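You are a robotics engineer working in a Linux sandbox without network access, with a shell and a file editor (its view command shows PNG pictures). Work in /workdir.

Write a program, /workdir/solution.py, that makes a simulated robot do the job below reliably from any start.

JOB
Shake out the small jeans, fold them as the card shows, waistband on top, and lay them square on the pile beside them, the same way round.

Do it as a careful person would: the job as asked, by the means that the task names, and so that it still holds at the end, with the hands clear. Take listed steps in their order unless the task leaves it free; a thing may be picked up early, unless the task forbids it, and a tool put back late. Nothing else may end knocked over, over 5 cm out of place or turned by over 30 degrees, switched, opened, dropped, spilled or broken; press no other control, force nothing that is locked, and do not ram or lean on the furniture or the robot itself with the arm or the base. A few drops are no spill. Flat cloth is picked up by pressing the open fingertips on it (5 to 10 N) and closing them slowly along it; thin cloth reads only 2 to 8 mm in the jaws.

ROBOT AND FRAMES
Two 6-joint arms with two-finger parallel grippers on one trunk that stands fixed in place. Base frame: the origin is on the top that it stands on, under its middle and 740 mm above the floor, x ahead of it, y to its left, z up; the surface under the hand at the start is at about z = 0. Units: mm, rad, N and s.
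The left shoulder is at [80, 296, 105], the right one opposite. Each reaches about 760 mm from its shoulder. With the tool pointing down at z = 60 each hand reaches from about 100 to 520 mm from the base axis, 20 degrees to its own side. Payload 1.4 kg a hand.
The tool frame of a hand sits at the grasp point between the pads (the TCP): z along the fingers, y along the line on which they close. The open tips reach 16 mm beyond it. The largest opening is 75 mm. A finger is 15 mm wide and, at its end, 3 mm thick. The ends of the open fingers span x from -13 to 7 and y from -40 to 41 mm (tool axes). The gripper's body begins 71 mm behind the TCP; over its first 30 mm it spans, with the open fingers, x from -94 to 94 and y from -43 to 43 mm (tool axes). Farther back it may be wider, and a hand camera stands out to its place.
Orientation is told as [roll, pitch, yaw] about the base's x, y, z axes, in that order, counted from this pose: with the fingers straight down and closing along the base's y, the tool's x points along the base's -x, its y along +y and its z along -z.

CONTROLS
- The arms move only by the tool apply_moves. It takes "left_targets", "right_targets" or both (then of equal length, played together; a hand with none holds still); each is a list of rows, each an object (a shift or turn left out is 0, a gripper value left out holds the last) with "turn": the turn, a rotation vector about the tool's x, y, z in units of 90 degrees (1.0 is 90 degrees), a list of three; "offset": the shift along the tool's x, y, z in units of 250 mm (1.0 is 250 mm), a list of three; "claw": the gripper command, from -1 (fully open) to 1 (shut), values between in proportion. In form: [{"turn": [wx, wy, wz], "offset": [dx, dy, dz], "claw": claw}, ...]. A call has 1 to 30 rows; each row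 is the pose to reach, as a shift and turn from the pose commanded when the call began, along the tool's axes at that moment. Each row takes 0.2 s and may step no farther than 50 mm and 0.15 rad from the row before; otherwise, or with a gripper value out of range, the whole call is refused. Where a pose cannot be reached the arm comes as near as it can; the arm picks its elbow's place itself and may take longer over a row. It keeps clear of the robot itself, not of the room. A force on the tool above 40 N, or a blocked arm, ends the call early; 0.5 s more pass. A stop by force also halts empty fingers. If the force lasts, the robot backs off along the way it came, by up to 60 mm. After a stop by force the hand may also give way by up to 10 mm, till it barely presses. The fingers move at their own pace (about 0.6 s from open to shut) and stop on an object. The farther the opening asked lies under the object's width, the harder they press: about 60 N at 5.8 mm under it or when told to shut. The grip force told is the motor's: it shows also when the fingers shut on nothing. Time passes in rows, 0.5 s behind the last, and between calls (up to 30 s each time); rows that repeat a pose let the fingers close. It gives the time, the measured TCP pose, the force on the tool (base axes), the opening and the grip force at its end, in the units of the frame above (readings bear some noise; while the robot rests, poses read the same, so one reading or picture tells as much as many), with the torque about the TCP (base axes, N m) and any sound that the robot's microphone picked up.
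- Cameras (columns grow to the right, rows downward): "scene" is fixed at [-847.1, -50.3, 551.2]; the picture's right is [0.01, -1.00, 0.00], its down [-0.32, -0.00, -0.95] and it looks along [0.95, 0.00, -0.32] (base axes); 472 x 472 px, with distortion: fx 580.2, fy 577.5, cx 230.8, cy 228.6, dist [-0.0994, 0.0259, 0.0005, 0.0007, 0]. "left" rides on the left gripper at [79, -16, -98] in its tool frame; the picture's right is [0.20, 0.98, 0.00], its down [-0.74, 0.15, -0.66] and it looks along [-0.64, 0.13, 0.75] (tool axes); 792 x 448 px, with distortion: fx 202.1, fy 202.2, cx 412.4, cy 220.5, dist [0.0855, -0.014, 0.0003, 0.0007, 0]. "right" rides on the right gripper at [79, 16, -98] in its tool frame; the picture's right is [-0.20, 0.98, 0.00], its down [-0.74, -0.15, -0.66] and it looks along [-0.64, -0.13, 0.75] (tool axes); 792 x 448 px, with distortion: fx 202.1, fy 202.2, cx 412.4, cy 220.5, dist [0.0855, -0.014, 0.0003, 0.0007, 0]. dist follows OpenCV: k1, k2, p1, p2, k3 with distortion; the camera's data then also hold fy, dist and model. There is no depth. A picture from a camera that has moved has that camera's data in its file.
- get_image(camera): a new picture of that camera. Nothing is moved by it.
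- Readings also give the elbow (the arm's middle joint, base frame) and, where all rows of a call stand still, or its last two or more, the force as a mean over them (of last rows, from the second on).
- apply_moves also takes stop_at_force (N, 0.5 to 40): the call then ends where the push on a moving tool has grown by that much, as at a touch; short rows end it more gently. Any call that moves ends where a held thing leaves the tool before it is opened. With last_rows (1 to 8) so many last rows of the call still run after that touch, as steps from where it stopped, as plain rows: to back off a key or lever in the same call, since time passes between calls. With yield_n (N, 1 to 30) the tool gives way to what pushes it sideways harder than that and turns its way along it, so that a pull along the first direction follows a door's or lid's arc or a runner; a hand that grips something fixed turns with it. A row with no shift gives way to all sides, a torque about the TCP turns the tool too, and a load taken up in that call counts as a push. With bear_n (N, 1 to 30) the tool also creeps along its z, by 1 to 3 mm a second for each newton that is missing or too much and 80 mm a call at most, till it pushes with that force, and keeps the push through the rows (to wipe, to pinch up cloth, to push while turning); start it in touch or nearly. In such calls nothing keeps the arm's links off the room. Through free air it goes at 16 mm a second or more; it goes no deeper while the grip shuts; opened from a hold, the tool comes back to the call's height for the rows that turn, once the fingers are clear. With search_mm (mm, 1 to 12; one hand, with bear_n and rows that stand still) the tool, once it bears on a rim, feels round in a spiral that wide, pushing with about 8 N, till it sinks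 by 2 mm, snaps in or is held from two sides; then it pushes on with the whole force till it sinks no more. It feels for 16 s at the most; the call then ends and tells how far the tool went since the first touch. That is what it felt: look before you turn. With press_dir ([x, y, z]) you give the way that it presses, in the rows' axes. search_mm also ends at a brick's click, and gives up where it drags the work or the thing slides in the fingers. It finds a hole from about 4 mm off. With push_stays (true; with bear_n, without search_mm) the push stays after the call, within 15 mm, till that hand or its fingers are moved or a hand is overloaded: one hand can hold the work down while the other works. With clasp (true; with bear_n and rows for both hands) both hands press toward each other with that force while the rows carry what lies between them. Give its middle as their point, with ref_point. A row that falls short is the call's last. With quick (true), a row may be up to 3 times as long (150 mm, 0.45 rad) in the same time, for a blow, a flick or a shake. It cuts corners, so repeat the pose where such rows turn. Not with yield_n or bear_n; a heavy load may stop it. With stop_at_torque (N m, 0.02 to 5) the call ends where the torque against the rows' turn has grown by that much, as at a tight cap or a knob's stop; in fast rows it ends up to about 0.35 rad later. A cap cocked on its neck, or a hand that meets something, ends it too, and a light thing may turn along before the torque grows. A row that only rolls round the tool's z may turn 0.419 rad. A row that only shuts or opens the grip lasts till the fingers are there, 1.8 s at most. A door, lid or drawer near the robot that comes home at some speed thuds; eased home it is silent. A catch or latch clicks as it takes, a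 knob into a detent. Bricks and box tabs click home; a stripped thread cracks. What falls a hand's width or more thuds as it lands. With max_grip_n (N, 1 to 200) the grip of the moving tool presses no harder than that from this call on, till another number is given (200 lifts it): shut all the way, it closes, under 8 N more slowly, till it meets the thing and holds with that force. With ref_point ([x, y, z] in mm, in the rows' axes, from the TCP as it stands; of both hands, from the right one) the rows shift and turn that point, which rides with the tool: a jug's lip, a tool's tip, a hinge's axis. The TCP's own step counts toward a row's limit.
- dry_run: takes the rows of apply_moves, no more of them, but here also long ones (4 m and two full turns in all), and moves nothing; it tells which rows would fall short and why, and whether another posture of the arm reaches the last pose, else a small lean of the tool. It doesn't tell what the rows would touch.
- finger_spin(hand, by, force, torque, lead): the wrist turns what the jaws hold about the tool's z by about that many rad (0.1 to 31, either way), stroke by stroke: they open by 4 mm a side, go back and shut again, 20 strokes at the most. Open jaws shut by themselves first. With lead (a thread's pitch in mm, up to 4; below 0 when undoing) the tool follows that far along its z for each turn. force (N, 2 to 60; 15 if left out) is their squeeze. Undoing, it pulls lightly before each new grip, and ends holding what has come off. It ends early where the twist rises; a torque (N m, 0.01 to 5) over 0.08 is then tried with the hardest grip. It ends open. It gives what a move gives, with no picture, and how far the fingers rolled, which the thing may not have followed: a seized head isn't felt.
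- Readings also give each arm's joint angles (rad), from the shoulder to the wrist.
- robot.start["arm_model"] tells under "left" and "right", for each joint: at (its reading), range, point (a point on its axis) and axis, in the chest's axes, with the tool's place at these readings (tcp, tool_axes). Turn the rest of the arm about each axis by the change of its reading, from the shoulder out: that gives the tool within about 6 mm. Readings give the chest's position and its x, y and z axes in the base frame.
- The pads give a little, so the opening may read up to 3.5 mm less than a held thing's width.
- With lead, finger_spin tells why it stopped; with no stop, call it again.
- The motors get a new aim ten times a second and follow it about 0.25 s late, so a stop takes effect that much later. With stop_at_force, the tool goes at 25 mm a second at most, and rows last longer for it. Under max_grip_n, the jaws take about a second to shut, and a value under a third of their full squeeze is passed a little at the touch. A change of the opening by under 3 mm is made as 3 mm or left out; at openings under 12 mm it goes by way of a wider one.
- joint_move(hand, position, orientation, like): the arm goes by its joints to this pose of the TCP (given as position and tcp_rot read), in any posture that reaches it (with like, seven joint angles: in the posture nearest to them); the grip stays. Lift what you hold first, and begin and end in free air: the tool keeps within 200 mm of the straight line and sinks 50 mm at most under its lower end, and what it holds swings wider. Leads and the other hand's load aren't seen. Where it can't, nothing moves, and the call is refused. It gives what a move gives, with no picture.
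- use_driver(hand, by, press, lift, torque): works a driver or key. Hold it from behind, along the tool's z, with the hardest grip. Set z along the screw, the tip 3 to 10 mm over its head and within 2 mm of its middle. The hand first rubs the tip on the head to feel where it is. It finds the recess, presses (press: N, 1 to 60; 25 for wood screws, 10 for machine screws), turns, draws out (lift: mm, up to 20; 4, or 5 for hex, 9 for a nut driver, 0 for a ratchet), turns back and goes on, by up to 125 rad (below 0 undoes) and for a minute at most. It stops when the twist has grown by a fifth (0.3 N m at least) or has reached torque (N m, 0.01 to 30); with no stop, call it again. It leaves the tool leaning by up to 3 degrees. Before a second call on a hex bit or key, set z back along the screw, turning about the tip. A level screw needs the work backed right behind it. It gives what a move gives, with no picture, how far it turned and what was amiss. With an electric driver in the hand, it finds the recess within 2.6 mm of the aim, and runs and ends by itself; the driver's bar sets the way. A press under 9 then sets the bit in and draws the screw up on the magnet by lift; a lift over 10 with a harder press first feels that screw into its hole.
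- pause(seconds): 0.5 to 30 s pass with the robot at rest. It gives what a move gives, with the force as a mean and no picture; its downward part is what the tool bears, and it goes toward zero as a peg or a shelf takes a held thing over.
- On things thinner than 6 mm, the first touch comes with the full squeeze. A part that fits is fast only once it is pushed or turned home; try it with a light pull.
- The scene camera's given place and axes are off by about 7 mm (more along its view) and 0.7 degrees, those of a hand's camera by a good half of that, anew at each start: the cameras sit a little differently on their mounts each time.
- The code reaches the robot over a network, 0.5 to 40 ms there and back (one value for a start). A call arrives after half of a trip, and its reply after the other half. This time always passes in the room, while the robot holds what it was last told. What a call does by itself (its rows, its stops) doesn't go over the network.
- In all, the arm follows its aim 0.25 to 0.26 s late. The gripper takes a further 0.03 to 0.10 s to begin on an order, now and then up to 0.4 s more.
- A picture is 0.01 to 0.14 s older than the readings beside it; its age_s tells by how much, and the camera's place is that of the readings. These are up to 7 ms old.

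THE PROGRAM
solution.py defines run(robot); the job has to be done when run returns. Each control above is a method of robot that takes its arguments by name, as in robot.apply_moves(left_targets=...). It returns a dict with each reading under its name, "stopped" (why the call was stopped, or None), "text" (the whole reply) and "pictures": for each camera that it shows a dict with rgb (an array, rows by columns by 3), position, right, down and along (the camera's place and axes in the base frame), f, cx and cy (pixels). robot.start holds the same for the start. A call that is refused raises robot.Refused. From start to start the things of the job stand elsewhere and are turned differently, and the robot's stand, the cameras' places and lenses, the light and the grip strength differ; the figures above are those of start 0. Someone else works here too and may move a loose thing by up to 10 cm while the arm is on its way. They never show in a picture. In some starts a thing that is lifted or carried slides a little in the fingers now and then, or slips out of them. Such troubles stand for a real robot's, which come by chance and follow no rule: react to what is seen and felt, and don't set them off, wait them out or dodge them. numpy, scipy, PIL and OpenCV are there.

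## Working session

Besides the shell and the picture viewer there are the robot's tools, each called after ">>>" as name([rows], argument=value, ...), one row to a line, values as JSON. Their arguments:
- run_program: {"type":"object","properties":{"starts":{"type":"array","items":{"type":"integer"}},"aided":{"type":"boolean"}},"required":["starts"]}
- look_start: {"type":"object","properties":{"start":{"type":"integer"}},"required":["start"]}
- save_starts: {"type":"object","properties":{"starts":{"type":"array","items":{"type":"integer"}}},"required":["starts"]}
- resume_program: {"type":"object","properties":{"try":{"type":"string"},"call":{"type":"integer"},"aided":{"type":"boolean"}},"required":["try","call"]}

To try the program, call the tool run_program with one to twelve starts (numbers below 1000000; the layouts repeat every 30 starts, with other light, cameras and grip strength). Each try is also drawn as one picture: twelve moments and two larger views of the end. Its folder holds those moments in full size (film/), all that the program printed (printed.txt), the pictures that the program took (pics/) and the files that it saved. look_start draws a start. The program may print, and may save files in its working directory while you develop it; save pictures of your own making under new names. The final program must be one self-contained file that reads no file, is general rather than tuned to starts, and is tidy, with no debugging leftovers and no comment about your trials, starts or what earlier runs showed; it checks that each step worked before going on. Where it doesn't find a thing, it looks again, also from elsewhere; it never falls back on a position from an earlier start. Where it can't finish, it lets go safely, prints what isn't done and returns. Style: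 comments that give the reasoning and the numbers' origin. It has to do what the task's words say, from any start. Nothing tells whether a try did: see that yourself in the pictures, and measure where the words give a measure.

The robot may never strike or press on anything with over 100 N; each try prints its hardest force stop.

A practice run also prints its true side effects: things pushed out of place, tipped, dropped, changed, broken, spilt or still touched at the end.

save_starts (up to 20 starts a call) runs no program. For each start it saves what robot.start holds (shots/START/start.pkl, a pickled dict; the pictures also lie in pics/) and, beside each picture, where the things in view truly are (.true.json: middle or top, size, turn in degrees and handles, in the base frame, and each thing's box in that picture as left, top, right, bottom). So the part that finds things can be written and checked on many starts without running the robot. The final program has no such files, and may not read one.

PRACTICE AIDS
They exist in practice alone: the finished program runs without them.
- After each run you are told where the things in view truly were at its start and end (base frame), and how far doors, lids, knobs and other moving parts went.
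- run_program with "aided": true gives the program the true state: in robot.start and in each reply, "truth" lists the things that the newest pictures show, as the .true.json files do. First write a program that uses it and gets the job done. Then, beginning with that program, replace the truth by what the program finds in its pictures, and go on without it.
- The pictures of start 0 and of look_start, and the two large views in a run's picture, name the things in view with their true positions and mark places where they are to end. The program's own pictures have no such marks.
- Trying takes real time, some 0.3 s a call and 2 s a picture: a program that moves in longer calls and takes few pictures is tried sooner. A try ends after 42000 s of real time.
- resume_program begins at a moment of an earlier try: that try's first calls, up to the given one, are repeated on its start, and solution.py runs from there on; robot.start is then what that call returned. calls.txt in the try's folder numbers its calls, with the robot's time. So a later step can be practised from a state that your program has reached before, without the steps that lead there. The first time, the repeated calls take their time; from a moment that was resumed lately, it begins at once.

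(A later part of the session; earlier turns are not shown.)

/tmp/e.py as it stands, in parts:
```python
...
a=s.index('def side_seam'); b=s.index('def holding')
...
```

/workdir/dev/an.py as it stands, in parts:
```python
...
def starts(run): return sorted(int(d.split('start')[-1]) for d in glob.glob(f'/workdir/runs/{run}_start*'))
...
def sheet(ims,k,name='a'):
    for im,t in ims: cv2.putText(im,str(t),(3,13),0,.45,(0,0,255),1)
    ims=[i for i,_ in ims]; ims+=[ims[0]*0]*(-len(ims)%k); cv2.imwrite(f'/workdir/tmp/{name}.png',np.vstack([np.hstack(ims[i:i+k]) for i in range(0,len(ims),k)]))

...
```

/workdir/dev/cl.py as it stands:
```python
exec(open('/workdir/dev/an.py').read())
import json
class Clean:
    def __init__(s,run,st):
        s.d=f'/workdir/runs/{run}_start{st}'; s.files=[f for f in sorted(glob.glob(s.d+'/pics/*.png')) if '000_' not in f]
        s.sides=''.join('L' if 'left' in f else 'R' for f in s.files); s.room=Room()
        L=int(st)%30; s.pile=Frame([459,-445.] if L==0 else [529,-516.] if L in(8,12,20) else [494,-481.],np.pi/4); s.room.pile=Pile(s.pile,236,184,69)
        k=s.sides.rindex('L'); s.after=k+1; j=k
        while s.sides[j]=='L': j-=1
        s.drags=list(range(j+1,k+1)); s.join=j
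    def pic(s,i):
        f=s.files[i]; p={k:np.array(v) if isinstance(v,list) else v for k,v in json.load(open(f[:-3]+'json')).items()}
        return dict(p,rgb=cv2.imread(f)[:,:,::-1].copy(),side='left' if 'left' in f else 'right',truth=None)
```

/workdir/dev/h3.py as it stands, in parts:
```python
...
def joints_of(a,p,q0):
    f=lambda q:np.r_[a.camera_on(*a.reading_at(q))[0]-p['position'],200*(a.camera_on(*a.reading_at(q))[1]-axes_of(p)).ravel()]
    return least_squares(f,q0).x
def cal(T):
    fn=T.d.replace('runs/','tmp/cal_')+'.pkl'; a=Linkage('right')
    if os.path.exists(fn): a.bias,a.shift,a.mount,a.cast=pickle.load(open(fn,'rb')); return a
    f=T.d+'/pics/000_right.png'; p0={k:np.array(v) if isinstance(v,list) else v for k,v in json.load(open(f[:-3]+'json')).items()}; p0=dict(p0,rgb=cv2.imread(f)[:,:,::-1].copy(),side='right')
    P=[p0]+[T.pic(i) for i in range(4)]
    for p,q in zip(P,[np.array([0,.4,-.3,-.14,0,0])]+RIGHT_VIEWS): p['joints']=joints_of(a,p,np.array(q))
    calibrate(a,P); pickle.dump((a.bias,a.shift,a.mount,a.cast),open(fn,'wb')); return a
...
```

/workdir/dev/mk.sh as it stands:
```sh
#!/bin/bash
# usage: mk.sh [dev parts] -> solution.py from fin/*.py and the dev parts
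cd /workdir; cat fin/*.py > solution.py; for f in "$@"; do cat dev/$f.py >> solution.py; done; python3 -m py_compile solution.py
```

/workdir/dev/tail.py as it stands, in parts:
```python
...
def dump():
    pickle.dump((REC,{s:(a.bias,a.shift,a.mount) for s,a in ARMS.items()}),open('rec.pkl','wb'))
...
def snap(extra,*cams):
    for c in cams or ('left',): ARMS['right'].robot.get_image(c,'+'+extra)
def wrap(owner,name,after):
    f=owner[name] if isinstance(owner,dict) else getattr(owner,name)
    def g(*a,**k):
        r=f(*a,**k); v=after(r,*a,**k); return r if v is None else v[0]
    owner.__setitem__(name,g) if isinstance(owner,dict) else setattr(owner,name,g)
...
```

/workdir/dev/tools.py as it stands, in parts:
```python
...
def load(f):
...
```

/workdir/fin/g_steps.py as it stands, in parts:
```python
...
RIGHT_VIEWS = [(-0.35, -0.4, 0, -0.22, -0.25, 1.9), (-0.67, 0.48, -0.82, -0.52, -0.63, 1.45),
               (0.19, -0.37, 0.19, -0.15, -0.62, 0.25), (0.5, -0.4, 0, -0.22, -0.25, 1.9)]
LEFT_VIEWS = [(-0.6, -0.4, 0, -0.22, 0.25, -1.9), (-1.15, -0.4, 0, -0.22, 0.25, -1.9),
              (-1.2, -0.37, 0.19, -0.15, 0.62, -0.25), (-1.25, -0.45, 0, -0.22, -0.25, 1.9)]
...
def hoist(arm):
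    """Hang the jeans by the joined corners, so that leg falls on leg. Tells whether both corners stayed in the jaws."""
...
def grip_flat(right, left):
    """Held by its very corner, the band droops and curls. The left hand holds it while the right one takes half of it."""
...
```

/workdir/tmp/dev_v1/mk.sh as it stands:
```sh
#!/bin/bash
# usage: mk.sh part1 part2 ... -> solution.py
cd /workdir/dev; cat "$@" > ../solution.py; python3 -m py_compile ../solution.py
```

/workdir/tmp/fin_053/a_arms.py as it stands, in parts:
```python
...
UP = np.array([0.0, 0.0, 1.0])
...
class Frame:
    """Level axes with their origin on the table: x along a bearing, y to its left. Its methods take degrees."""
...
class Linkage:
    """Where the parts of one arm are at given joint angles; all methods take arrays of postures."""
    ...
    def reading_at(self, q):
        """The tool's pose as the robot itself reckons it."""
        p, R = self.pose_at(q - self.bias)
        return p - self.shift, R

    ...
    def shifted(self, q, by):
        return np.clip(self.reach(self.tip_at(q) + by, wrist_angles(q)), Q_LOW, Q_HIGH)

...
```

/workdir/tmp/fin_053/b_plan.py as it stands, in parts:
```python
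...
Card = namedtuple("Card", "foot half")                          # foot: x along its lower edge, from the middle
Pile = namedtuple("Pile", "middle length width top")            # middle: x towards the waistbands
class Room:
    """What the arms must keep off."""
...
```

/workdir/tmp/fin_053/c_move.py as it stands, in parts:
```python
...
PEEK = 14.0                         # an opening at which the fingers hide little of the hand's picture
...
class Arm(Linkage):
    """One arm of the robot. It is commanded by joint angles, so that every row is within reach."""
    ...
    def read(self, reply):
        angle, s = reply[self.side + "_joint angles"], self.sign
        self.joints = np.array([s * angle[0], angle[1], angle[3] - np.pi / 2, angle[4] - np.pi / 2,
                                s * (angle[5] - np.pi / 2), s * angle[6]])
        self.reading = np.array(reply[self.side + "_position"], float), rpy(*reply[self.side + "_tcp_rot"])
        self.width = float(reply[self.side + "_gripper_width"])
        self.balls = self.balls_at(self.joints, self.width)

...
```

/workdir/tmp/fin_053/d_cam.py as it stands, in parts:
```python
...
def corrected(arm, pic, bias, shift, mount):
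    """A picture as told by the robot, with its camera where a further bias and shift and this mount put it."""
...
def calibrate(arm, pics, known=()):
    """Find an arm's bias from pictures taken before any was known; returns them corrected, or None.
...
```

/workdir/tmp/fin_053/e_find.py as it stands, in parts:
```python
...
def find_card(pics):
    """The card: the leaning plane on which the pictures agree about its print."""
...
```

>>> run_program(starts=[3360,3391,3422,3453,3484,3515,3546,3577,3608,3639,3670,3701])

```text
start 3360: the program ran to its end; ended at 271 s after 138 calls; force stops 0; side effects: none; picture: runs/058_start3360/film.png
truly, at the start (base frame, mm): small jeans middle [211.0, -97.0, 19.0], its own corners (two of the hem, then the upper outer ends) [[241.0, -387.0, 9.0], [308.0, -116.0, 5.0], [297.0, -121.0, 8.0], [198.0, -57.0, 2.0]], the middle of its top edge [279.0, -27.0, 3.0], 39% lying open; folded small jeans middle [459.0, -445.0, 64.0], turned -45.0 degrees; folded small jeans middle [449.0, -448.0, 39.0], turned -44.0 degrees; folded small jeans middle [460.0, -445.0, 13.0], turned -46.0 degrees; jeans folding card middle [509.0, -61.0, 133.0], turned -51.0 degrees
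truly, at the end (base frame, mm): small jeans middle [462.0, -441.0, 93.0], its own corners (two of the hem, then the upper outer ends) [[401.0, -456.0, 85.0], [441.0, -454.0, 87.0], [514.0, -330.0, 109.0], [497.0, -340.0, 95.0]], the middle of its top edge [583.0, -413.0, 104.0], 22% lying open; folded small jeans middle [459.0, -445.0, 64.0], turned -45.0 degrees; folded small jeans middle [449.0, -448.0, 39.0], turned -44.0 degrees; folded small jeans middle [460.0, -445.0, 13.0], turned -46.0 degrees; jeans folding card middle [509.0, -61.0, 133.0], turned -51.0 degrees

start 3391: the program ran to its end; ended at 241 s after 117 calls; force stops 0; side effects: none; picture: runs/058_start3391/film.png
truly, at the start (base frame, mm): small jeans middle [201.0, -115.0, 19.0], its own corners (two of the hem, then the upper outer ends) [[120.0, -395.0, 10.0], [284.0, -168.0, 5.0], [272.0, -169.0, 8.0], [204.0, -72.0, 2.0]], the middle of its top edge [290.0, -75.0, 3.0], 39% lying open; folded small jeans middle [494.0, -481.0, 64.0], turned -45.0 degrees; folded small jeans middle [484.0, -484.0, 39.0], turned -44.0 degrees; folded small jeans middle [495.0, -481.0, 13.0], turned -46.0 degrees; jeans folding card middle [471.0, 2.0, 133.0], turned -45.0 degrees
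truly, at the end (base frame, mm): small jeans middle [493.0, -479.0, 92.0], its own corners (two of the hem, then the upper outer ends) [[436.0, -495.0, 79.0], [423.0, -480.0, 83.0], [551.0, -378.0, 110.0], [528.0, -391.0, 100.0]], the middle of its top edge [620.0, -453.0, 85.0], 22% lying open; folded small jeans middle [494.0, -481.0, 64.0], turned -45.0 degrees; folded small jeans middle [484.0, -484.0, 39.0], turned -44.0 degrees; folded small jeans middle [495.0, -481.0, 13.0], turned -46.0 degrees; jeans folding card middle [471.0, 2.0, 133.0], turned -45.0 degrees

start 3422: the program ran to its end; ended at 215 s after 114 calls; force stops 0; side effects: none; picture: runs/058_start3422/film.png
truly, at the start (base frame, mm): small jeans middle [198.0, -84.0, 19.0], its own corners (two of the hem, then the upper outer ends) [[123.0, -365.0, 10.0], [282.0, -135.0, 5.0], [270.0, -137.0, 8.0], [200.0, -41.0, 2.0]], the middle of its top edge [286.0, -42.0, 3.0], 39% lying open; folded small jeans middle [494.0, -481.0, 64.0], turned -45.0 degrees; folded small jeans middle [484.0, -484.0, 39.0], turned -44.0 degrees; folded small jeans middle [495.0, -481.0, 13.0], turned -46.0 degrees; jeans folding card middle [465.0, 30.0, 133.0], turned -46.0 degrees
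truly, at the end (base frame, mm): small jeans middle [504.0, -476.0, 92.0], its own corners (two of the hem, then the upper outer ends) [[425.0, -497.0, 84.0], [435.0, -505.0, 83.0], [541.0, -363.0, 109.0], [531.0, -373.0, 98.0]], the middle of its top edge [623.0, -428.0, 100.0], 21% lying open; folded small jeans middle [494.0, -481.0, 64.0], turned -45.0 degrees; folded small jeans middle [484.0, -484.0, 39.0], turned -44.0 degrees; folded small jeans middle [495.0, -481.0, 13.0], turned -46.0 degrees; jeans folding card middle [465.0, 30.0, 133.0], turned -46.0 degrees

start 3453: the program ran to its end; ended at 265 s after 127 calls; force stops 0; side effects: kid jeans is still touched; picture: runs/058_start3453/film.png
truly, at the start (base frame, mm): small jeans middle [235.0, -140.0, 19.0], its own corners (two of the hem, then the upper outer ends) [[274.0, -428.0, 10.0], [332.0, -155.0, 5.0], [322.0, -161.0, 8.0], [221.0, -99.0, 2.0]], the middle of its top edge [300.0, -68.0, 3.0], 39% lying open; folded small jeans middle [494.0, -481.0, 64.0], turned -45.0 degrees; folded small jeans middle [484.0, -484.0, 39.0], turned -44.0 degrees; folded small jeans middle [495.0, -481.0, 13.0], turned -46.0 degrees; jeans folding card middle [386.0, 21.0, 133.0], turned -43.0 degrees
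truly, at the end (base frame, mm): small jeans middle [220.0, -132.0, 15.0], its own corners (two of the hem, then the upper outer ends) [[79.0, 62.0, 20.0], [90.0, -10.0, 1.0], [450.0, -176.0, 16.0], [440.0, -122.0, 38.0]], the middle of its top edge [439.0, -192.0, 4.0], 45% lying open; folded small jeans middle [494.0, -481.0, 64.0], turned -45.0 degrees; folded small jeans middle [484.0, -484.0, 39.0], turned -44.0 degrees; jeans folding card middle [391.0, 28.0, 133.0], turned -42.0 degrees; folded small jeans middle [495.0, -481.0, 13.0], turned -46.0 degrees
Not done: the jeans are not folded, nor laid square on the pile; the legs would not lie on each other.

start 3484: the program ran to its end; ended at 223 s after 116 calls; force stops 0; side effects: none; picture: runs/058_start3484/film.png
truly, at the start (base frame, mm): small jeans middle [185.0, -111.0, 19.0], its own corners (two of the hem, then the upper outer ends) [[148.0, -400.0, 10.0], [275.0, -151.0, 5.0], [263.0, -154.0, 8.0], [182.0, -68.0, 2.0]], the middle of its top edge [267.0, -58.0, 3.0], 39% lying open; folded small jeans middle [494.0, -481.0, 64.0], turned -45.0 degrees; folded small jeans middle [484.0, -484.0, 39.0], turned -44.0 degrees; folded small jeans middle [495.0, -481.0, 13.0], turned -46.0 degrees; jeans folding card middle [473.0, 5.0, 133.0], turned -41.0 degrees
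truly, at the end (base frame, mm): small jeans middle [496.0, -480.0, 91.0], its own corners (two of the hem, then the upper outer ends) [[418.0, -501.0, 80.0], [412.0, -479.0, 79.0], [556.0, -379.0, 111.0], [547.0, -392.0, 99.0]], the middle of its top edge [629.0, -459.0, 92.0], 22% lying open; folded small jeans middle [494.0, -481.0, 64.0], turned -45.0 degrees; folded small jeans middle [484.0, -484.0, 39.0], turned -44.0 degrees; folded small jeans middle [495.0, -481.0, 13.0], turned -46.0 degrees; jeans folding card middle [473.0, 5.0, 133.0], turned -41.0 degrees

start 3515: the program ran to its end; ended at 337 s after 167 calls; force stops 0; side effects: none; picture: runs/058_start3515/film.png
truly, at the start (base frame, mm): small jeans middle [214.0, -103.0, 19.0], its own corners (two of the hem, then the upper outer ends) [[251.0, -392.0, 10.0], [312.0, -119.0, 5.0], [301.0, -125.0, 8.0], [200.0, -63.0, 2.0]], the middle of its top edge [280.0, -31.0, 3.0], 39% lying open; folded small jeans middle [494.0, -481.0, 64.0], turned -45.0 degrees; folded small jeans middle [484.0, -484.0, 39.0], turned -44.0 degrees; folded small jeans middle [495.0, -481.0, 13.0], turned -46.0 degrees; jeans folding card middle [491.0, -3.0, 133.0], turned -49.0 degrees
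truly, at the end (base frame, mm): small jeans middle [486.0, -484.0, 93.0], its own corners (two of the hem, then the upper outer ends) [[417.0, -460.0, 83.0], [434.0, -476.0, 84.0], [533.0, -382.0, 123.0], [532.0, -387.0, 103.0]], the middle of its top edge [612.0, -445.0, 94.0], 22% lying open; folded small jeans middle [494.0, -481.0, 64.0], turned -45.0 degrees; folded small jeans middle [484.0, -484.0, 39.0], turned -44.0 degrees; folded small jeans middle [495.0, -481.0, 13.0], turned -46.0 degrees; jeans folding card middle [491.0, -3.0, 133.0], turned -49.0 degrees

start 3546: the program ran to its end; ended at 224 s after 118 calls; force stops 0; side effects: none; picture: runs/058_start3546/film.png
truly, at the start (base frame, mm): small jeans middle [215.0, -147.0, 19.0], its own corners (two of the hem, then the upper outer ends) [[260.0, -434.0, 10.0], [313.0, -160.0, 5.0], [302.0, -166.0, 8.0], [200.0, -107.0, 2.0]], the middle of its top edge [279.0, -73.0, 3.0], 39% lying open; folded small jeans middle [494.0, -481.0, 64.0], turned -45.0 degrees; folded small jeans middle [484.0, -484.0, 39.0], turned -44.0 degrees; folded small jeans middle [495.0, -481.0, 13.0], turned -46.0 degrees; jeans folding card middle [449.0, 6.0, 133.0], turned -49.0 degrees
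truly, at the end (base frame, mm): small jeans middle [492.0, -474.0, 92.0], its own corners (two of the hem, then the upper outer ends) [[431.0, -475.0, 79.0], [409.0, -479.0, 79.0], [563.0, -387.0, 118.0], [552.0, -390.0, 104.0]], the middle of its top edge [627.0, -461.0, 91.0], 23% lying open; folded small jeans middle [494.0, -481.0, 64.0], turned -45.0 degrees; folded small jeans middle [484.0, -484.0, 39.0], turned -44.0 degrees; folded small jeans middle [495.0, -481.0, 13.0], turned -46.0 degrees; jeans folding card middle [449.0, 6.0, 133.0], turned -49.0 degrees

start 3577: the program ran to its end; ended at 225 s after 115 calls; force stops 0; side effects: none; picture: runs/058_start3577/film.png
truly, at the start (base frame, mm): small jeans middle [212.0, -90.0, 19.0], its own corners (two of the hem, then the upper outer ends) [[151.0, -375.0, 10.0], [299.0, -137.0, 5.0], [287.0, -139.0, 8.0], [212.0, -47.0, 2.0]], the middle of its top edge [298.0, -44.0, 3.0], 39% lying open; folded small jeans middle [494.0, -481.0, 64.0], turned -45.0 degrees; jeans folding card middle [551.0, -126.0, 133.0], turned -46.0 degrees; folded small jeans middle [484.0, -484.0, 39.0], turned -44.0 degrees; folded small jeans middle [495.0, -481.0, 13.0], turned -46.0 degrees
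truly, at the end (base frame, mm): small jeans middle [497.0, -475.0, 92.0], its own corners (two of the hem, then the upper outer ends) [[420.0, -481.0, 79.0], [416.0, -483.0, 81.0], [561.0, -383.0, 112.0], [550.0, -385.0, 100.0]], the middle of its top edge [632.0, -455.0, 90.0], 23% lying open; folded small jeans middle [494.0, -481.0, 64.0], turned -45.0 degrees; folded small jeans middle [484.0, -484.0, 39.0], turned -44.0 degrees; folded small jeans middle [495.0, -481.0, 13.0], turned -46.0 degrees

start 3608: the program ran to its end; ended at 222 s after 113 calls; force stops 0; side effects: none; picture: runs/058_start3608/film.png
truly, at the start (base frame, mm): small jeans middle [217.0, -124.0, 19.0], its own corners (two of the hem, then the upper outer ends) [[230.0, -415.0, 10.0], [313.0, -148.0, 5.0], [301.0, -153.0, 8.0], [206.0, -82.0, 2.0]], the middle of its top edge [288.0, -58.0, 3.0], 39% lying open; folded small jeans middle [529.0, -516.0, 64.0], turned -45.0 degrees; folded small jeans middle [520.0, -519.0, 39.0], turned -44.0 degrees; jeans folding card middle [588.0, -82.0, 133.0], turned -44.0 degrees; folded small jeans middle [531.0, -516.0, 13.0], turned -46.0 degrees
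truly, at the end (base frame, mm): small jeans middle [526.0, -518.0, 91.0], its own corners (two of the hem, then the upper outer ends) [[455.0, -522.0, 79.0], [456.0, -517.0, 85.0], [584.0, -424.0, 109.0], [564.0, -421.0, 105.0]], the middle of its top edge [657.0, -491.0, 83.0], 23% lying open; folded small jeans middle [530.0, -516.0, 64.0], turned -45.0 degrees; folded small jeans middle [520.0, -519.0, 39.0], turned -44.0 degrees; folded small jeans middle [531.0, -516.0, 13.0], turned -46.0 degrees

start 3639: the program ran to its end; ended at 227 s after 114 calls; force stops 0; side effects: none; picture: runs/058_start3639/film.png
truly, at the start (base frame, mm): small jeans middle [249.0, -150.0, 19.0], its own corners (two of the hem, then the upper outer ends) [[153.0, -425.0, 10.0], [329.0, -208.0, 5.0], [317.0, -208.0, 8.0], [255.0, -108.0, 2.0]], the middle of its top edge [340.0, -115.0, 3.0], 39% lying open; folded small jeans middle [494.0, -481.0, 64.0], turned -45.0 degrees; folded small jeans middle [484.0, -484.0, 39.0], turned -44.0 degrees; folded small jeans middle [495.0, -481.0, 13.0], turned -46.0 degrees; jeans folding card middle [442.0, 65.0, 133.0], turned -44.0 degrees
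truly, at the end (base frame, mm): small jeans middle [492.0, -478.0, 94.0], its own corners (two of the hem, then the upper outer ends) [[443.0, -480.0, 79.0], [432.0, -488.0, 80.0], [558.0, -382.0, 121.0], [549.0, -396.0, 110.0]], the middle of its top edge [625.0, -460.0, 90.0], 23% lying open; folded small jeans middle [494.0, -481.0, 64.0], turned -45.0 degrees; folded small jeans middle [484.0, -484.0, 39.0], turned -44.0 degrees; folded small jeans middle [495.0, -481.0, 13.0], turned -46.0 degrees; jeans folding card middle [442.0, 65.0, 133.0], turned -44.0 degrees

start 3670: the program ran to its end; ended at 232 s after 116 calls; force stops 0; side effects: none; picture: runs/058_start3670/film.png
truly, at the start (base frame, mm): small jeans middle [197.0, -152.0, 19.0], its own corners (two of the hem, then the upper outer ends) [[236.0, -440.0, 10.0], [295.0, -167.0, 5.0], [284.0, -173.0, 8.0], [183.0, -111.0, 2.0]], the middle of its top edge [263.0, -80.0, 3.0], 39% lying open; folded small jeans middle [494.0, -481.0, 64.0], turned -45.0 degrees; folded small jeans middle [484.0, -484.0, 39.0], turned -44.0 degrees; folded small jeans middle [495.0, -481.0, 13.0], turned -46.0 degrees; jeans folding card middle [477.0, 41.0, 133.0], turned -43.0 degrees
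truly, at the end (base frame, mm): small jeans middle [495.0, -478.0, 92.0], its own corners (two of the hem, then the upper outer ends) [[416.0, -479.0, 81.0], [423.0, -492.0, 81.0], [544.0, -378.0, 111.0], [532.0, -385.0, 100.0]], the middle of its top edge [622.0, -449.0, 101.0], 22% lying open; folded small jeans middle [494.0, -481.0, 64.0], turned -45.0 degrees; folded small jeans middle [484.0, -484.0, 39.0], turned -44.0 degrees; folded small jeans middle [495.0, -481.0, 13.0], turned -46.0 degrees; jeans folding card middle [477.0, 41.0, 133.0], turned -43.0 degrees

start 3701: the program ran to its end; ended at 257 s after 127 calls; force stops 0; side effects: none; picture: runs/058_start3701/film.png
truly, at the start (base frame, mm): small jeans middle [210.0, -84.0, 19.0], its own corners (two of the hem, then the upper outer ends) [[161.0, -371.0, 10.0], [299.0, -128.0, 5.0], [287.0, -130.0, 8.0], [209.0, -41.0, 2.0]], the middle of its top edge [294.0, -35.0, 3.0], 39% lying open; folded small jeans middle [494.0, -481.0, 64.0], turned -45.0 degrees; jeans folding card middle [552.0, -133.0, 133.0], turned -48.0 degrees; folded small jeans middle [484.0, -484.0, 39.0], turned -44.0 degrees; folded small jeans middle [495.0, -481.0, 13.0], turned -46.0 degrees
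truly, at the end (base frame, mm): small jeans middle [503.0, -486.0, 92.0], its own corners (two of the hem, then the upper outer ends) [[432.0, -504.0, 85.0], [432.0, -521.0, 79.0], [541.0, -387.0, 107.0], [526.0, -383.0, 103.0]], the middle of its top edge [624.0, -445.0, 102.0], 21% lying open; folded small jeans middle [494.0, -481.0, 64.0], turned -45.0 degrees; folded small jeans middle [484.0, -484.0, 39.0], turned -44.0 degrees; folded small jeans middle [495.0, -481.0, 13.0], turned -46.0 degrees
```

```bash
cd /workdir; python3 dev/h3.py 058 3360 3391 3422 3484 3515 3546 3577 3608 3639 3670 3701; cat > dev/i7.py <<'E'
exec(open('/workdir/dev/cl.py').read())
T=Clean(sys.argv[1],sys.argv[2]); print(T.sides,T.drags)
sheet([(cv2.convertScaleAbs(cv2.resize(T.pic(i)['rgb'][:,:,::-1],None,fx=.75,fy=.75),alpha=1.3),i) for i in range(12,T.after)],3,'b')
E
python3 dev/i7.py 058 3453; python3 - <<'E'
exec(open('/workdir/dev/cl.py').read())
for run in('057','058'):
  print([(st,Clean(run,st).sides[12:]) for st in starts(run)])
E
```

```text
3360 pile [-2, -3, 0, 236, 184] packet x [-124, 108] y [-76, 94] box [232, 172] turn [-3]
3391 pile [-3, -1, 0, 240, 188] packet x [-122, 118] y [-82, 88] box [240, 176] turn [1]
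3422 pile [-2, -3, -2, 242, 190] packet x [-116, 134] y [-90, 89] box [247, 185] turn [5]
3484 pile [-2, -2, 0, 238, 186] packet x [-115, 119] y [-83, 89] box [236, 176] turn [1]
3515 pile [-7, 2, -2, 240, 188] packet x [-136, 111] y [-78, 88] box [248, 168] turn [0]
3546 pile [-4, -1, 0, 238, 188] packet x [-119, 121] y [-74, 100] box [243, 173] turn [-3]
3577 pile [-3, -2, 0, 236, 186] packet x [-112, 122] y [-83, 89] box [234, 176] turn [0]
3608 pile [-4, 0, 0, 238, 186] packet x [-129, 109] y [-79, 95] box [238, 180] turn [2]
3639 pile [-3, -3, 0, 236, 184] packet x [-124, 118] y [-74, 92] box [244, 169] turn [-1]
3670 pile [-2, 0, 0, 238, 186] packet x [-119, 117] y [-81, 87] box [236, 172] turn [1]
3701 pile [-2, -1, 0, 238, 188] packet x [-119, 123] y [-94, 89] box [234, 190] turn [6]
RRRRLLLLRRRRLRRRRRRLLLLLL [19, 20, 21, 22, 23, 24]
[(2988, 'LRRRRRRLLLRRRR'), (3019, 'LRRRRRLRRRR'), (3050, 'LRRRRRRLRRRR'), (3081, 'LRRRRLRRRR'), (3112, 'LRRRRRRLLLLRRRR'), (3143, 'LRRRRRRLRRRRRRLLRRRR'), (3174, 'LRRRRRRLLLRRRR'), (3205, 'LRRRRLRRRR'), (3236, 'LRRRRRRLLRRRR'), (3267, 'LRRRRRLRRRR'), (3298, 'LRRRRRLRRRR'), (3329, 'LRRRRRRLRRRR')]
[(3360, 'LRRRRRRLLLLRRRR'), (3391, 'LRRRRRLLRRRR'), (3422, 'LRRRRRLRRRR'), (3453, 'LRRRRRRLLLLLL'), (3484, 'LRRRRRLRRRR'), (3515, 'LRRRRRRLLLLLRRRRRRLRRRR'), (3546, 'LRRRRRRLRRRR'), (3577, 'LRRRRRRLRRRR'), (3608, 'LRRRRRLRRRR'), (3639, 'RLRRRRRLRRRR'), (3670, 'LRRRRRLLRRRR'), (3701, 'LRRRRRLLLRRRR')]
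```

View /workdir/tmp/a.png

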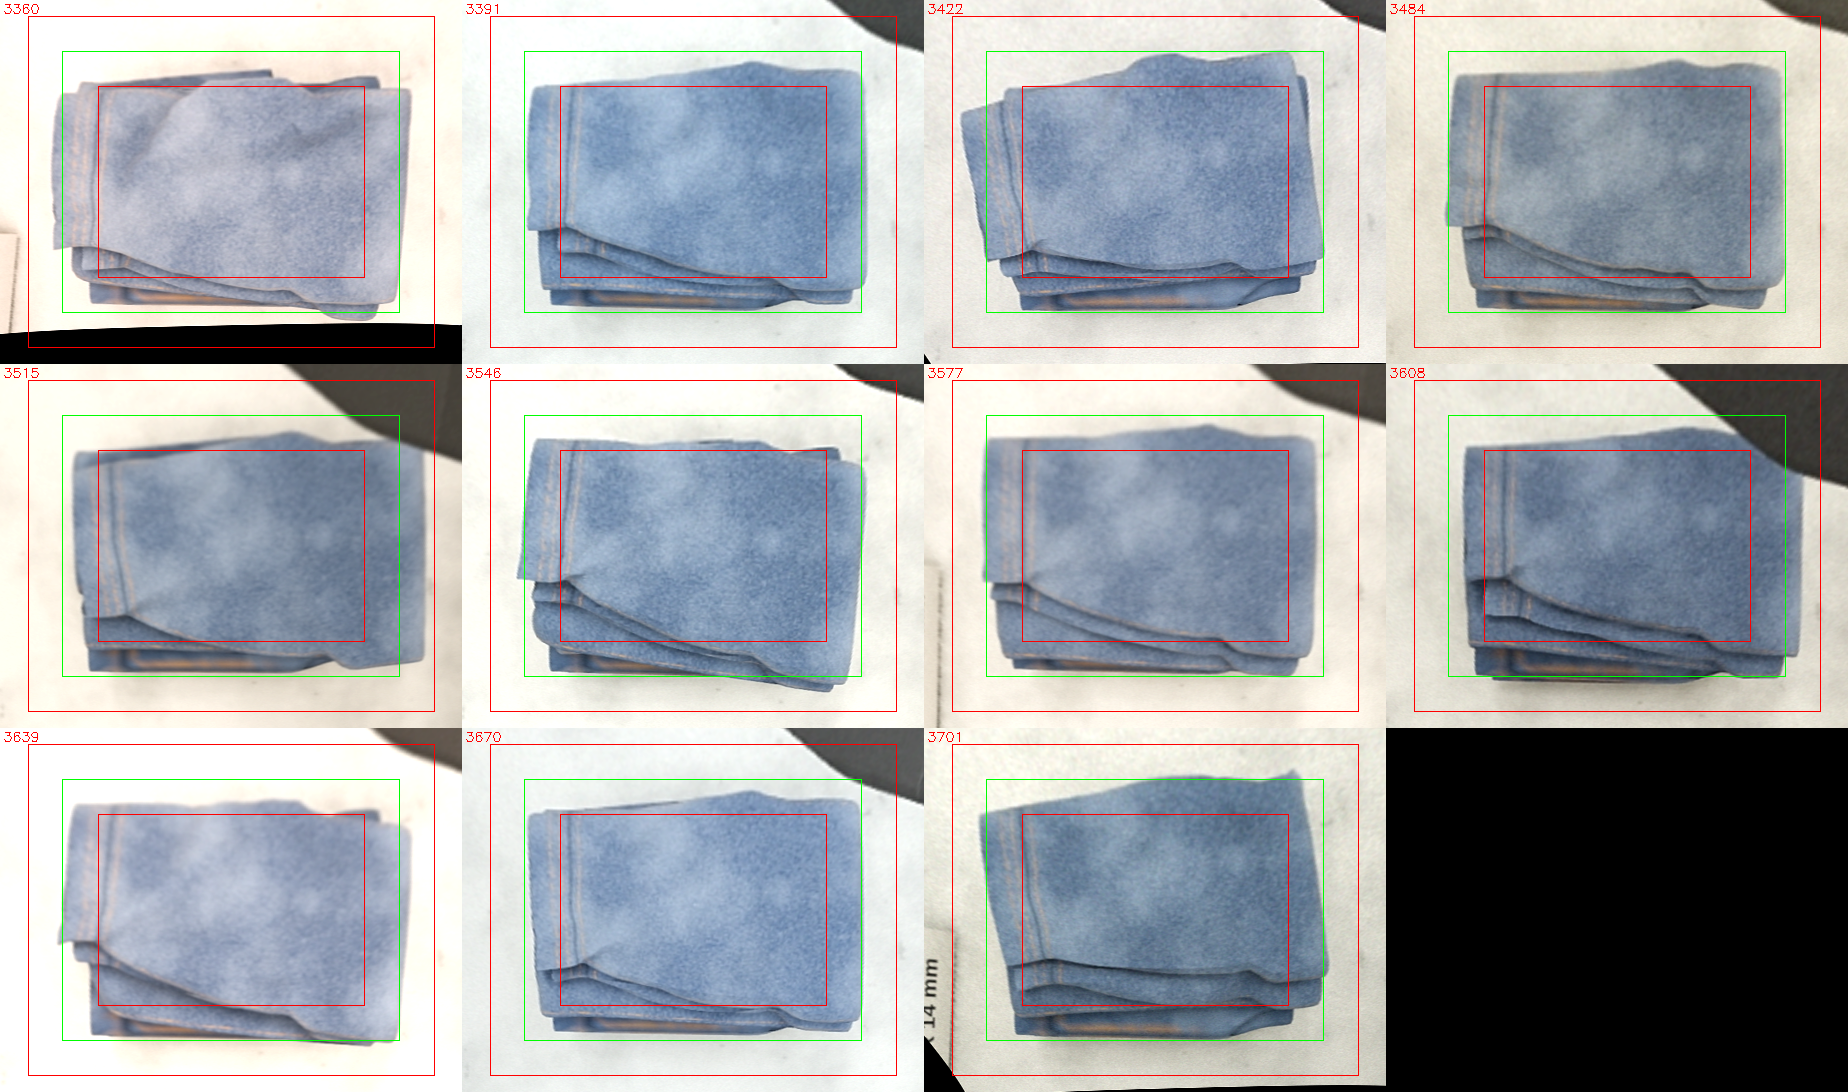

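View /workdir/tmp/b.png

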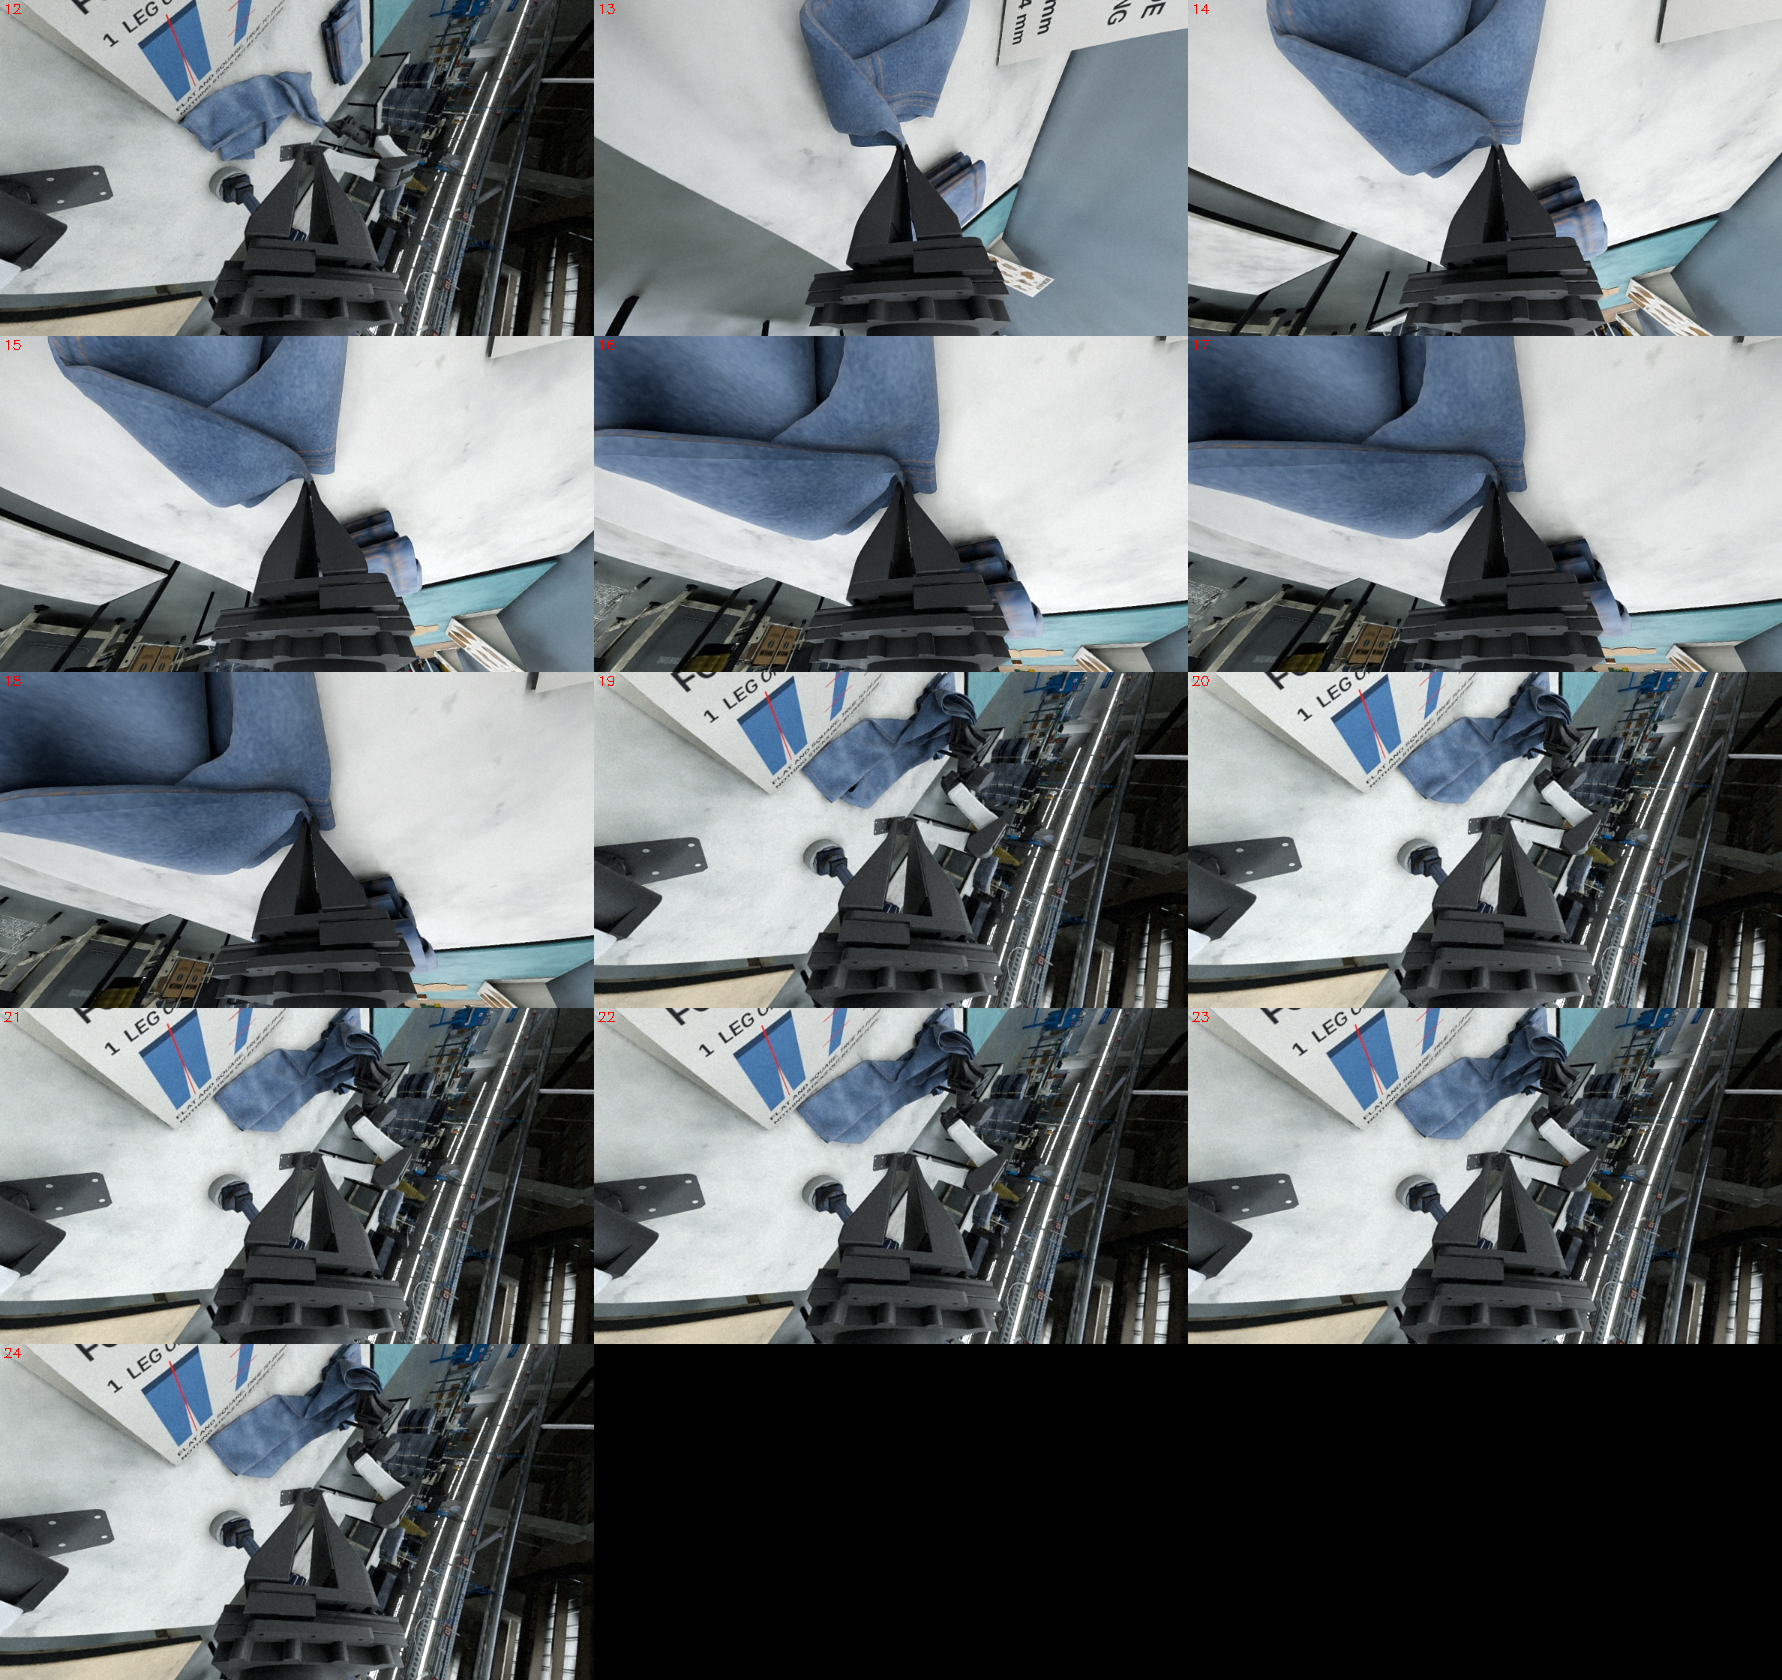

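View /workdir/runs/058_start3453/film.png

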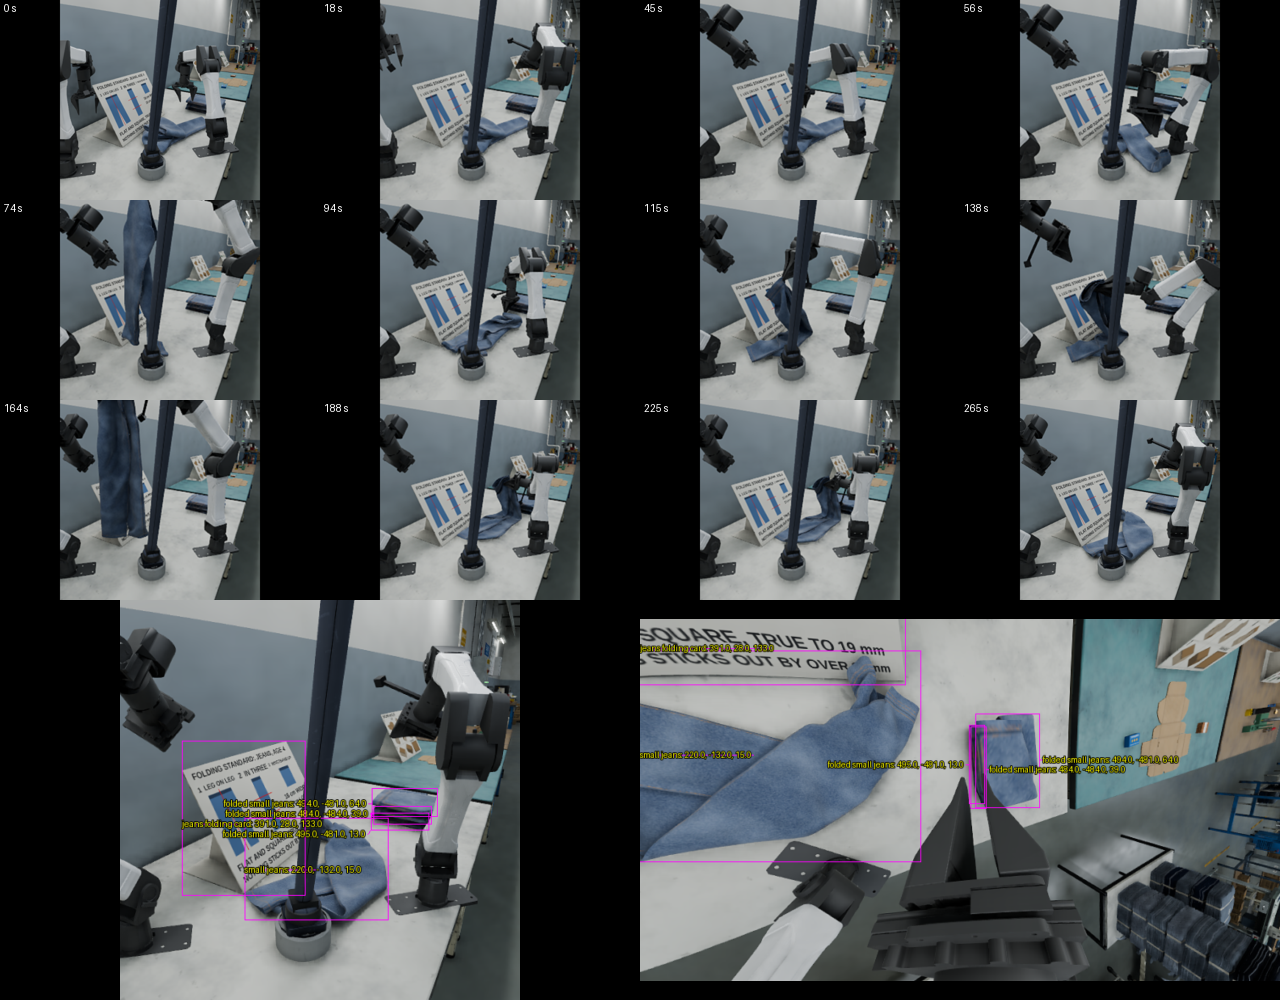

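```bash
cd /workdir; sed -n 55,100p runs/058_start3453/calls.txt | awk '{printf "%s:%s%s ",$1,$2,($4=="get_image"?"*":"")}'; echo; grep -n "join_corners\|hoist\|grip_flat\|^SQ" runs/052_start1903/log.txt | grep -v "PIC\|plan" | cut -c1-150 | tail -32; python3 - <<'E'
import glob,re
for f in sorted(glob.glob('/workdir/runs/0[45][92]_start*/log.txt')):
    if '042' in f: continue
    L=open(f).read().split('\n'); print(f.split('start')[1][:4],[l.split()[-1] for l in L if l.startswith('SQ') and ' 0 ' in l],end='; ')
E
```

```text
55:94.9 56:96.1 57:96.1* 58:98.1 59:100.1 60:101.0 61:103.1 62:108.8 63:110.8 64:114.4 65:115.3 66:116.2 67:120.1 68:121.8 69:122.9 70:124.7 71:126.8 72:127.8 73:129.7 74:131.8 75:133.5 76:134.4 77:136.4 78:137.9 79:140.8 80:143.4 81:146.0 82:147.6 83:152.3 84:154.6 85:154.6* 86:156.8 87:161.4 88:164.0 89:165.5 90:170.3 91:172.6 92:172.6* 93:174.8 94:179.4 95:182.0 96:183.8 97:188.5 98:190.8 99:190.8* 100:193.0 
105:  move join_corners r 3 t 100.6 cpu 1.0 wall 618 tip [515, 127, 31] err [-1, -2, -1] F [-1, 0, 0] w 3.7 
106:  move join_corners.touch_down r 2 t 101.6 cpu 0.0 wall 629 tip [517, 128, 34] err [0, -3, 1] F [-1, 0, 0] w 3.7 
107:  move join_corners.touch_down r 2 t 102.5 cpu 0.0 wall 639 tip [517, 129, 33] err [1, -2, 1] F [-1, -1, 0] w 3.7 
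108:  move join_corners.touch_down r 3 t 103.7 cpu 0.0 wall 652 tip [517, 129, 9] err [4, 3, 15] F [0, 0, 5] w 3.9 
113:  move join_corners.stroke r 7 t 105.8 cpu 0.1 wall 677 tip [516, 144, 6] err [0, -8, 19] F [-3, -2, 4] w 48.3 
114:HELD join_corners 48.3
116:  move join_corners.stroke r 7 t 107.7 cpu 0.0 wall 698 tip [516, 137, 6] err [0, -1, 18] F [2, 0, 7] w 8.5 
117:HELD join_corners 8.5
119:  move join_corners r 2 t 109.2 cpu 0.0 wall 715 tip [516, 132, 46] err [0, 0, -5] F [0, 0, 0] w 5.4 
121:  move hoist l 7 t 111.2 cpu 0.0 wall 735 tip [29, 397, 350] err [1, -2, -1] F [0, 0, 0] w 13.8 
123:  move hoist r 21 t 116.9 cpu 0.9 wall 795 tip [194, 154, 615] err [2, 13, -24] F [-1, 0, -4] w 5.3 
124:  move hoist r 4 t 118.3 cpu 0.0 wall 811 tip [10, 167, 638] err [-6, 17, -27] F [1, 2, -2] w 5.3 
127:  move grip_flat r 13 t 122.2 cpu 0.6 wall 848 tip [122, 118, 299] err [4, 0, -6] F [-2, 1, -2] w 5.3 
129:  move grip_flat r 2 t 123.2 cpu 0.0 wall 857 tip [118, 118, 302] err [4, 0, -8] F [1, 0, -2] w 5.3 
130:  move grip_flat r 2 t 124.1 cpu 0.0 wall 863 tip [118, 120, 304] err [4, 2, -9] F [0, 0, -2] w 5.3 
132:  move grip_flat l 15 t 128.0 cpu 0.3 wall 886 tip [75, 174, 350] err [-1, 0, 0] F [0, 1, 1] w 74.8 
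133:  move grip_flat l 6 t 129.7 cpu 0.0 wall 897 tip [103, 136, 249] err [-1, -1, 1] F [1, 0, 0] w 74.8 
134:  move grip_flat l 1 t 131.9 cpu 0.0 wall 915 tip [102, 136, 248] err [-2, -1, 0] F [0, -1, 0] w 5.3 
135:SQ left 0 5.3
136:  move grip_flat l 6 t 133.6 cpu 0.0 wall 938 tip [86, 161, 278] err [3, -3, -6] F [-1, -1, -4] w 5.3 
138:  move grip_flat r 6 t 135.8 cpu 0.5 wall 965 tip [117, 120, 303] err [-1, 2, -2] F [1, 3, 0] w 5.3 
140:  move grip_flat r 2 t 136.8 cpu 0.0 wall 977 tip [119, 117, 313] err [0, 0, 6] F [1, 4, 1] w 5.3 
141:  move grip_flat r 1 t 138.0 cpu 0.0 wall 988 tip [119, 117, 307] err [0, 0, 0] F [0, 0, 0] w 75.0 
142:SQ right 75.0 75.0
145:  move grip_flat r 7 t 140.0 cpu 0.0 wall 1008 tip [90, 150, 269] err [-3, -1, 1] F [-1, -1, 0] w 75.0 
147:  move grip_flat r 1 t 142.0 cpu 0.0 wall 1032 tip [92, 151, 267] err [-1, 0, -1] F [0, 1, 0] w 4.4 
148:SQ right 0 4.4
151:  move grip_flat l 1 t 147.6 cpu 0.0 wall 1094 tip [83, 163, 280] err [0, -1, -4] F [0, -1, -1] w 20.2 
152:SQ left 20 20.2
154:  move grip_flat l 6 t 149.6 cpu 0.3 wall 1118 tip [46, 211, 379] err [0, -3, -1] F [-2, 0, -1] w 20.2 
155:  move grip_flat r 5 t 151.2 cpu 0.0 wall 1136 tip [90, 154, 270] err [-2, 2, -15] F [1, 0, -2] w 4.4 
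157:  move grip_flat l 12 t 154.4 cpu 0.2 wall 1174 tip [28, 398, 351] err [0, -1, 0] F [1, 0, 0] w 14.3 
1330 ['5.6', '5.3', '5.3']; 1403 ['6.2', '5.3', '6.2']; 1475 ['6.0', '4.8', '4.6']; 1500 ['5.9', '4.7', '5.0']; 1531 ['7.0', '7.5', '8.2']; 1593 ['6.0', '7.1', '4.6']; 165/ ['5.9', '4.5', '4.5']; 1779 ['7.0', '4.5', '4.8']; 1841 ['5.8', '5.2', '5.2']; 221/ ['5.7', '4.6', '4.6']; 48/l ['6.9', '4.8', '4.8']; 797/ ['5.0', '4.3', '4.3']; 1872 ['5.8', '5.0']; 1903 ['5.3', '4.4']; 1934 ['5.7', '4.5']; 1965 ['7.7', '4.7']; 1996 ['7.6', '4.8']; 2027 ['5.6', '4.6']; 2058 ['6.5', '6.0']; 2089 ['6.8', '4.4']; 2120 ['6.4', '4.9']; 2151 ['5.8', '4.3']; 2182 ['5.6', '6.4']; 2213 ['6.5', '7.0']; 
```

```bash
cd /workdir; cat > dev/i8.py <<'E'
# both calibrations of a clean run, for resuming it
src=open('/workdir/dev/h3.py').read().split("if __name__")[0]; exec(src)
run,st=sys.argv[1:3]; T=Clean(run,st); a=cal(T); P=[]
for i,q in enumerate(RIGHT_VIEWS):
    p=T.pic(i); p['joints']=joints_of(a,p,np.array(q)); P.append(dict(corrected(a,p,0.,0.,a.mount),cast=a.cast))
l=Linkage('left'); f=T.d+'/pics/000_left.png'; p0={k:np.array(v) if isinstance(v,list) else v for k,v in json.load(open(f[:-3]+'json')).items()}
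Q=[dict(p0,rgb=cv2.imread(f)[:,:,::-1].copy(),side='left')]+[T.pic(i) for i in range(4,8)]
for p,q in zip(Q,[np.array([-.2,.07,.15,-.2,0,-.2])]+LEFT_VIEWS): p['joints']=joints_of(l,p,np.array(q))
card=find_card(P+calibrate(l,Q,P)[1:]); f=lambda F:(F.origin,F.angle)
pickle.dump(dict(cal=(a.bias,a.shift,a.mount,a.cast),lcal=(l.bias,l.shift,l.mount,l.cast),card=f(card.foot),pile=f(T.pile),top=69.,lens=P[0]),open(f'tmp/res_{st}.pkl','wb'))
for k in(a,l): print(np.degrees(k.bias),k.shift)
E
python3 dev/i8.py 058 3453
cat > dev/x22.py <<'E'


def restore(robot):
    D=pickle.load(open(f'/workdir/tmp/res_{START}.pkl','rb')); spy=Spy(robot); spy.start=dict(robot.start,pictures={s:D['lens'] for s in('left','right')})
    room=Room(); L,R=Arm(spy,room,'left'),Arm(spy,room,'right'); L.other,R.other=R,L
    R.bias,R.shift,R.mount,R.cast=D['cal']; L.bias,L.shift,L.mount,L.cast=D['lcal']; R.read(robot.start); L.read(robot.start)
    room.card=Card(Frame(*D['card']),230.); room.pile=Pile(Frame(*D['pile']),240,186,D['top']); return L,R
wrap(Arm,'squeeze',lambda r,a,w:(print('SQ',a.side,w,a.width),snap('sq','left','right'))[3:] or None)
def run(robot):
    L,R=restore(robot); L.opening=PEEK; R.opening=0.; R.aim=R.shifted(R.joints,5*UP); R.sent=R.reading_at(R.aim); print('w',R.width); snap('up','left','right')
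    print('hoist',hoist(R),R.width); snap('hang','right','scene')
    print('flat',grip_flat(R,L),R.width); snap('end','left','right'); dump()
E
dev/mk.sh tail x22
```

```text
[ 0.  -0.7 -0.3 -0.7  0.7  0.6] [-3.8  1.4 -5.8]
[-0.   0.1 -0.1 -1.9 -0.  -2.4] [-9.8  7.2 -1.7]
```

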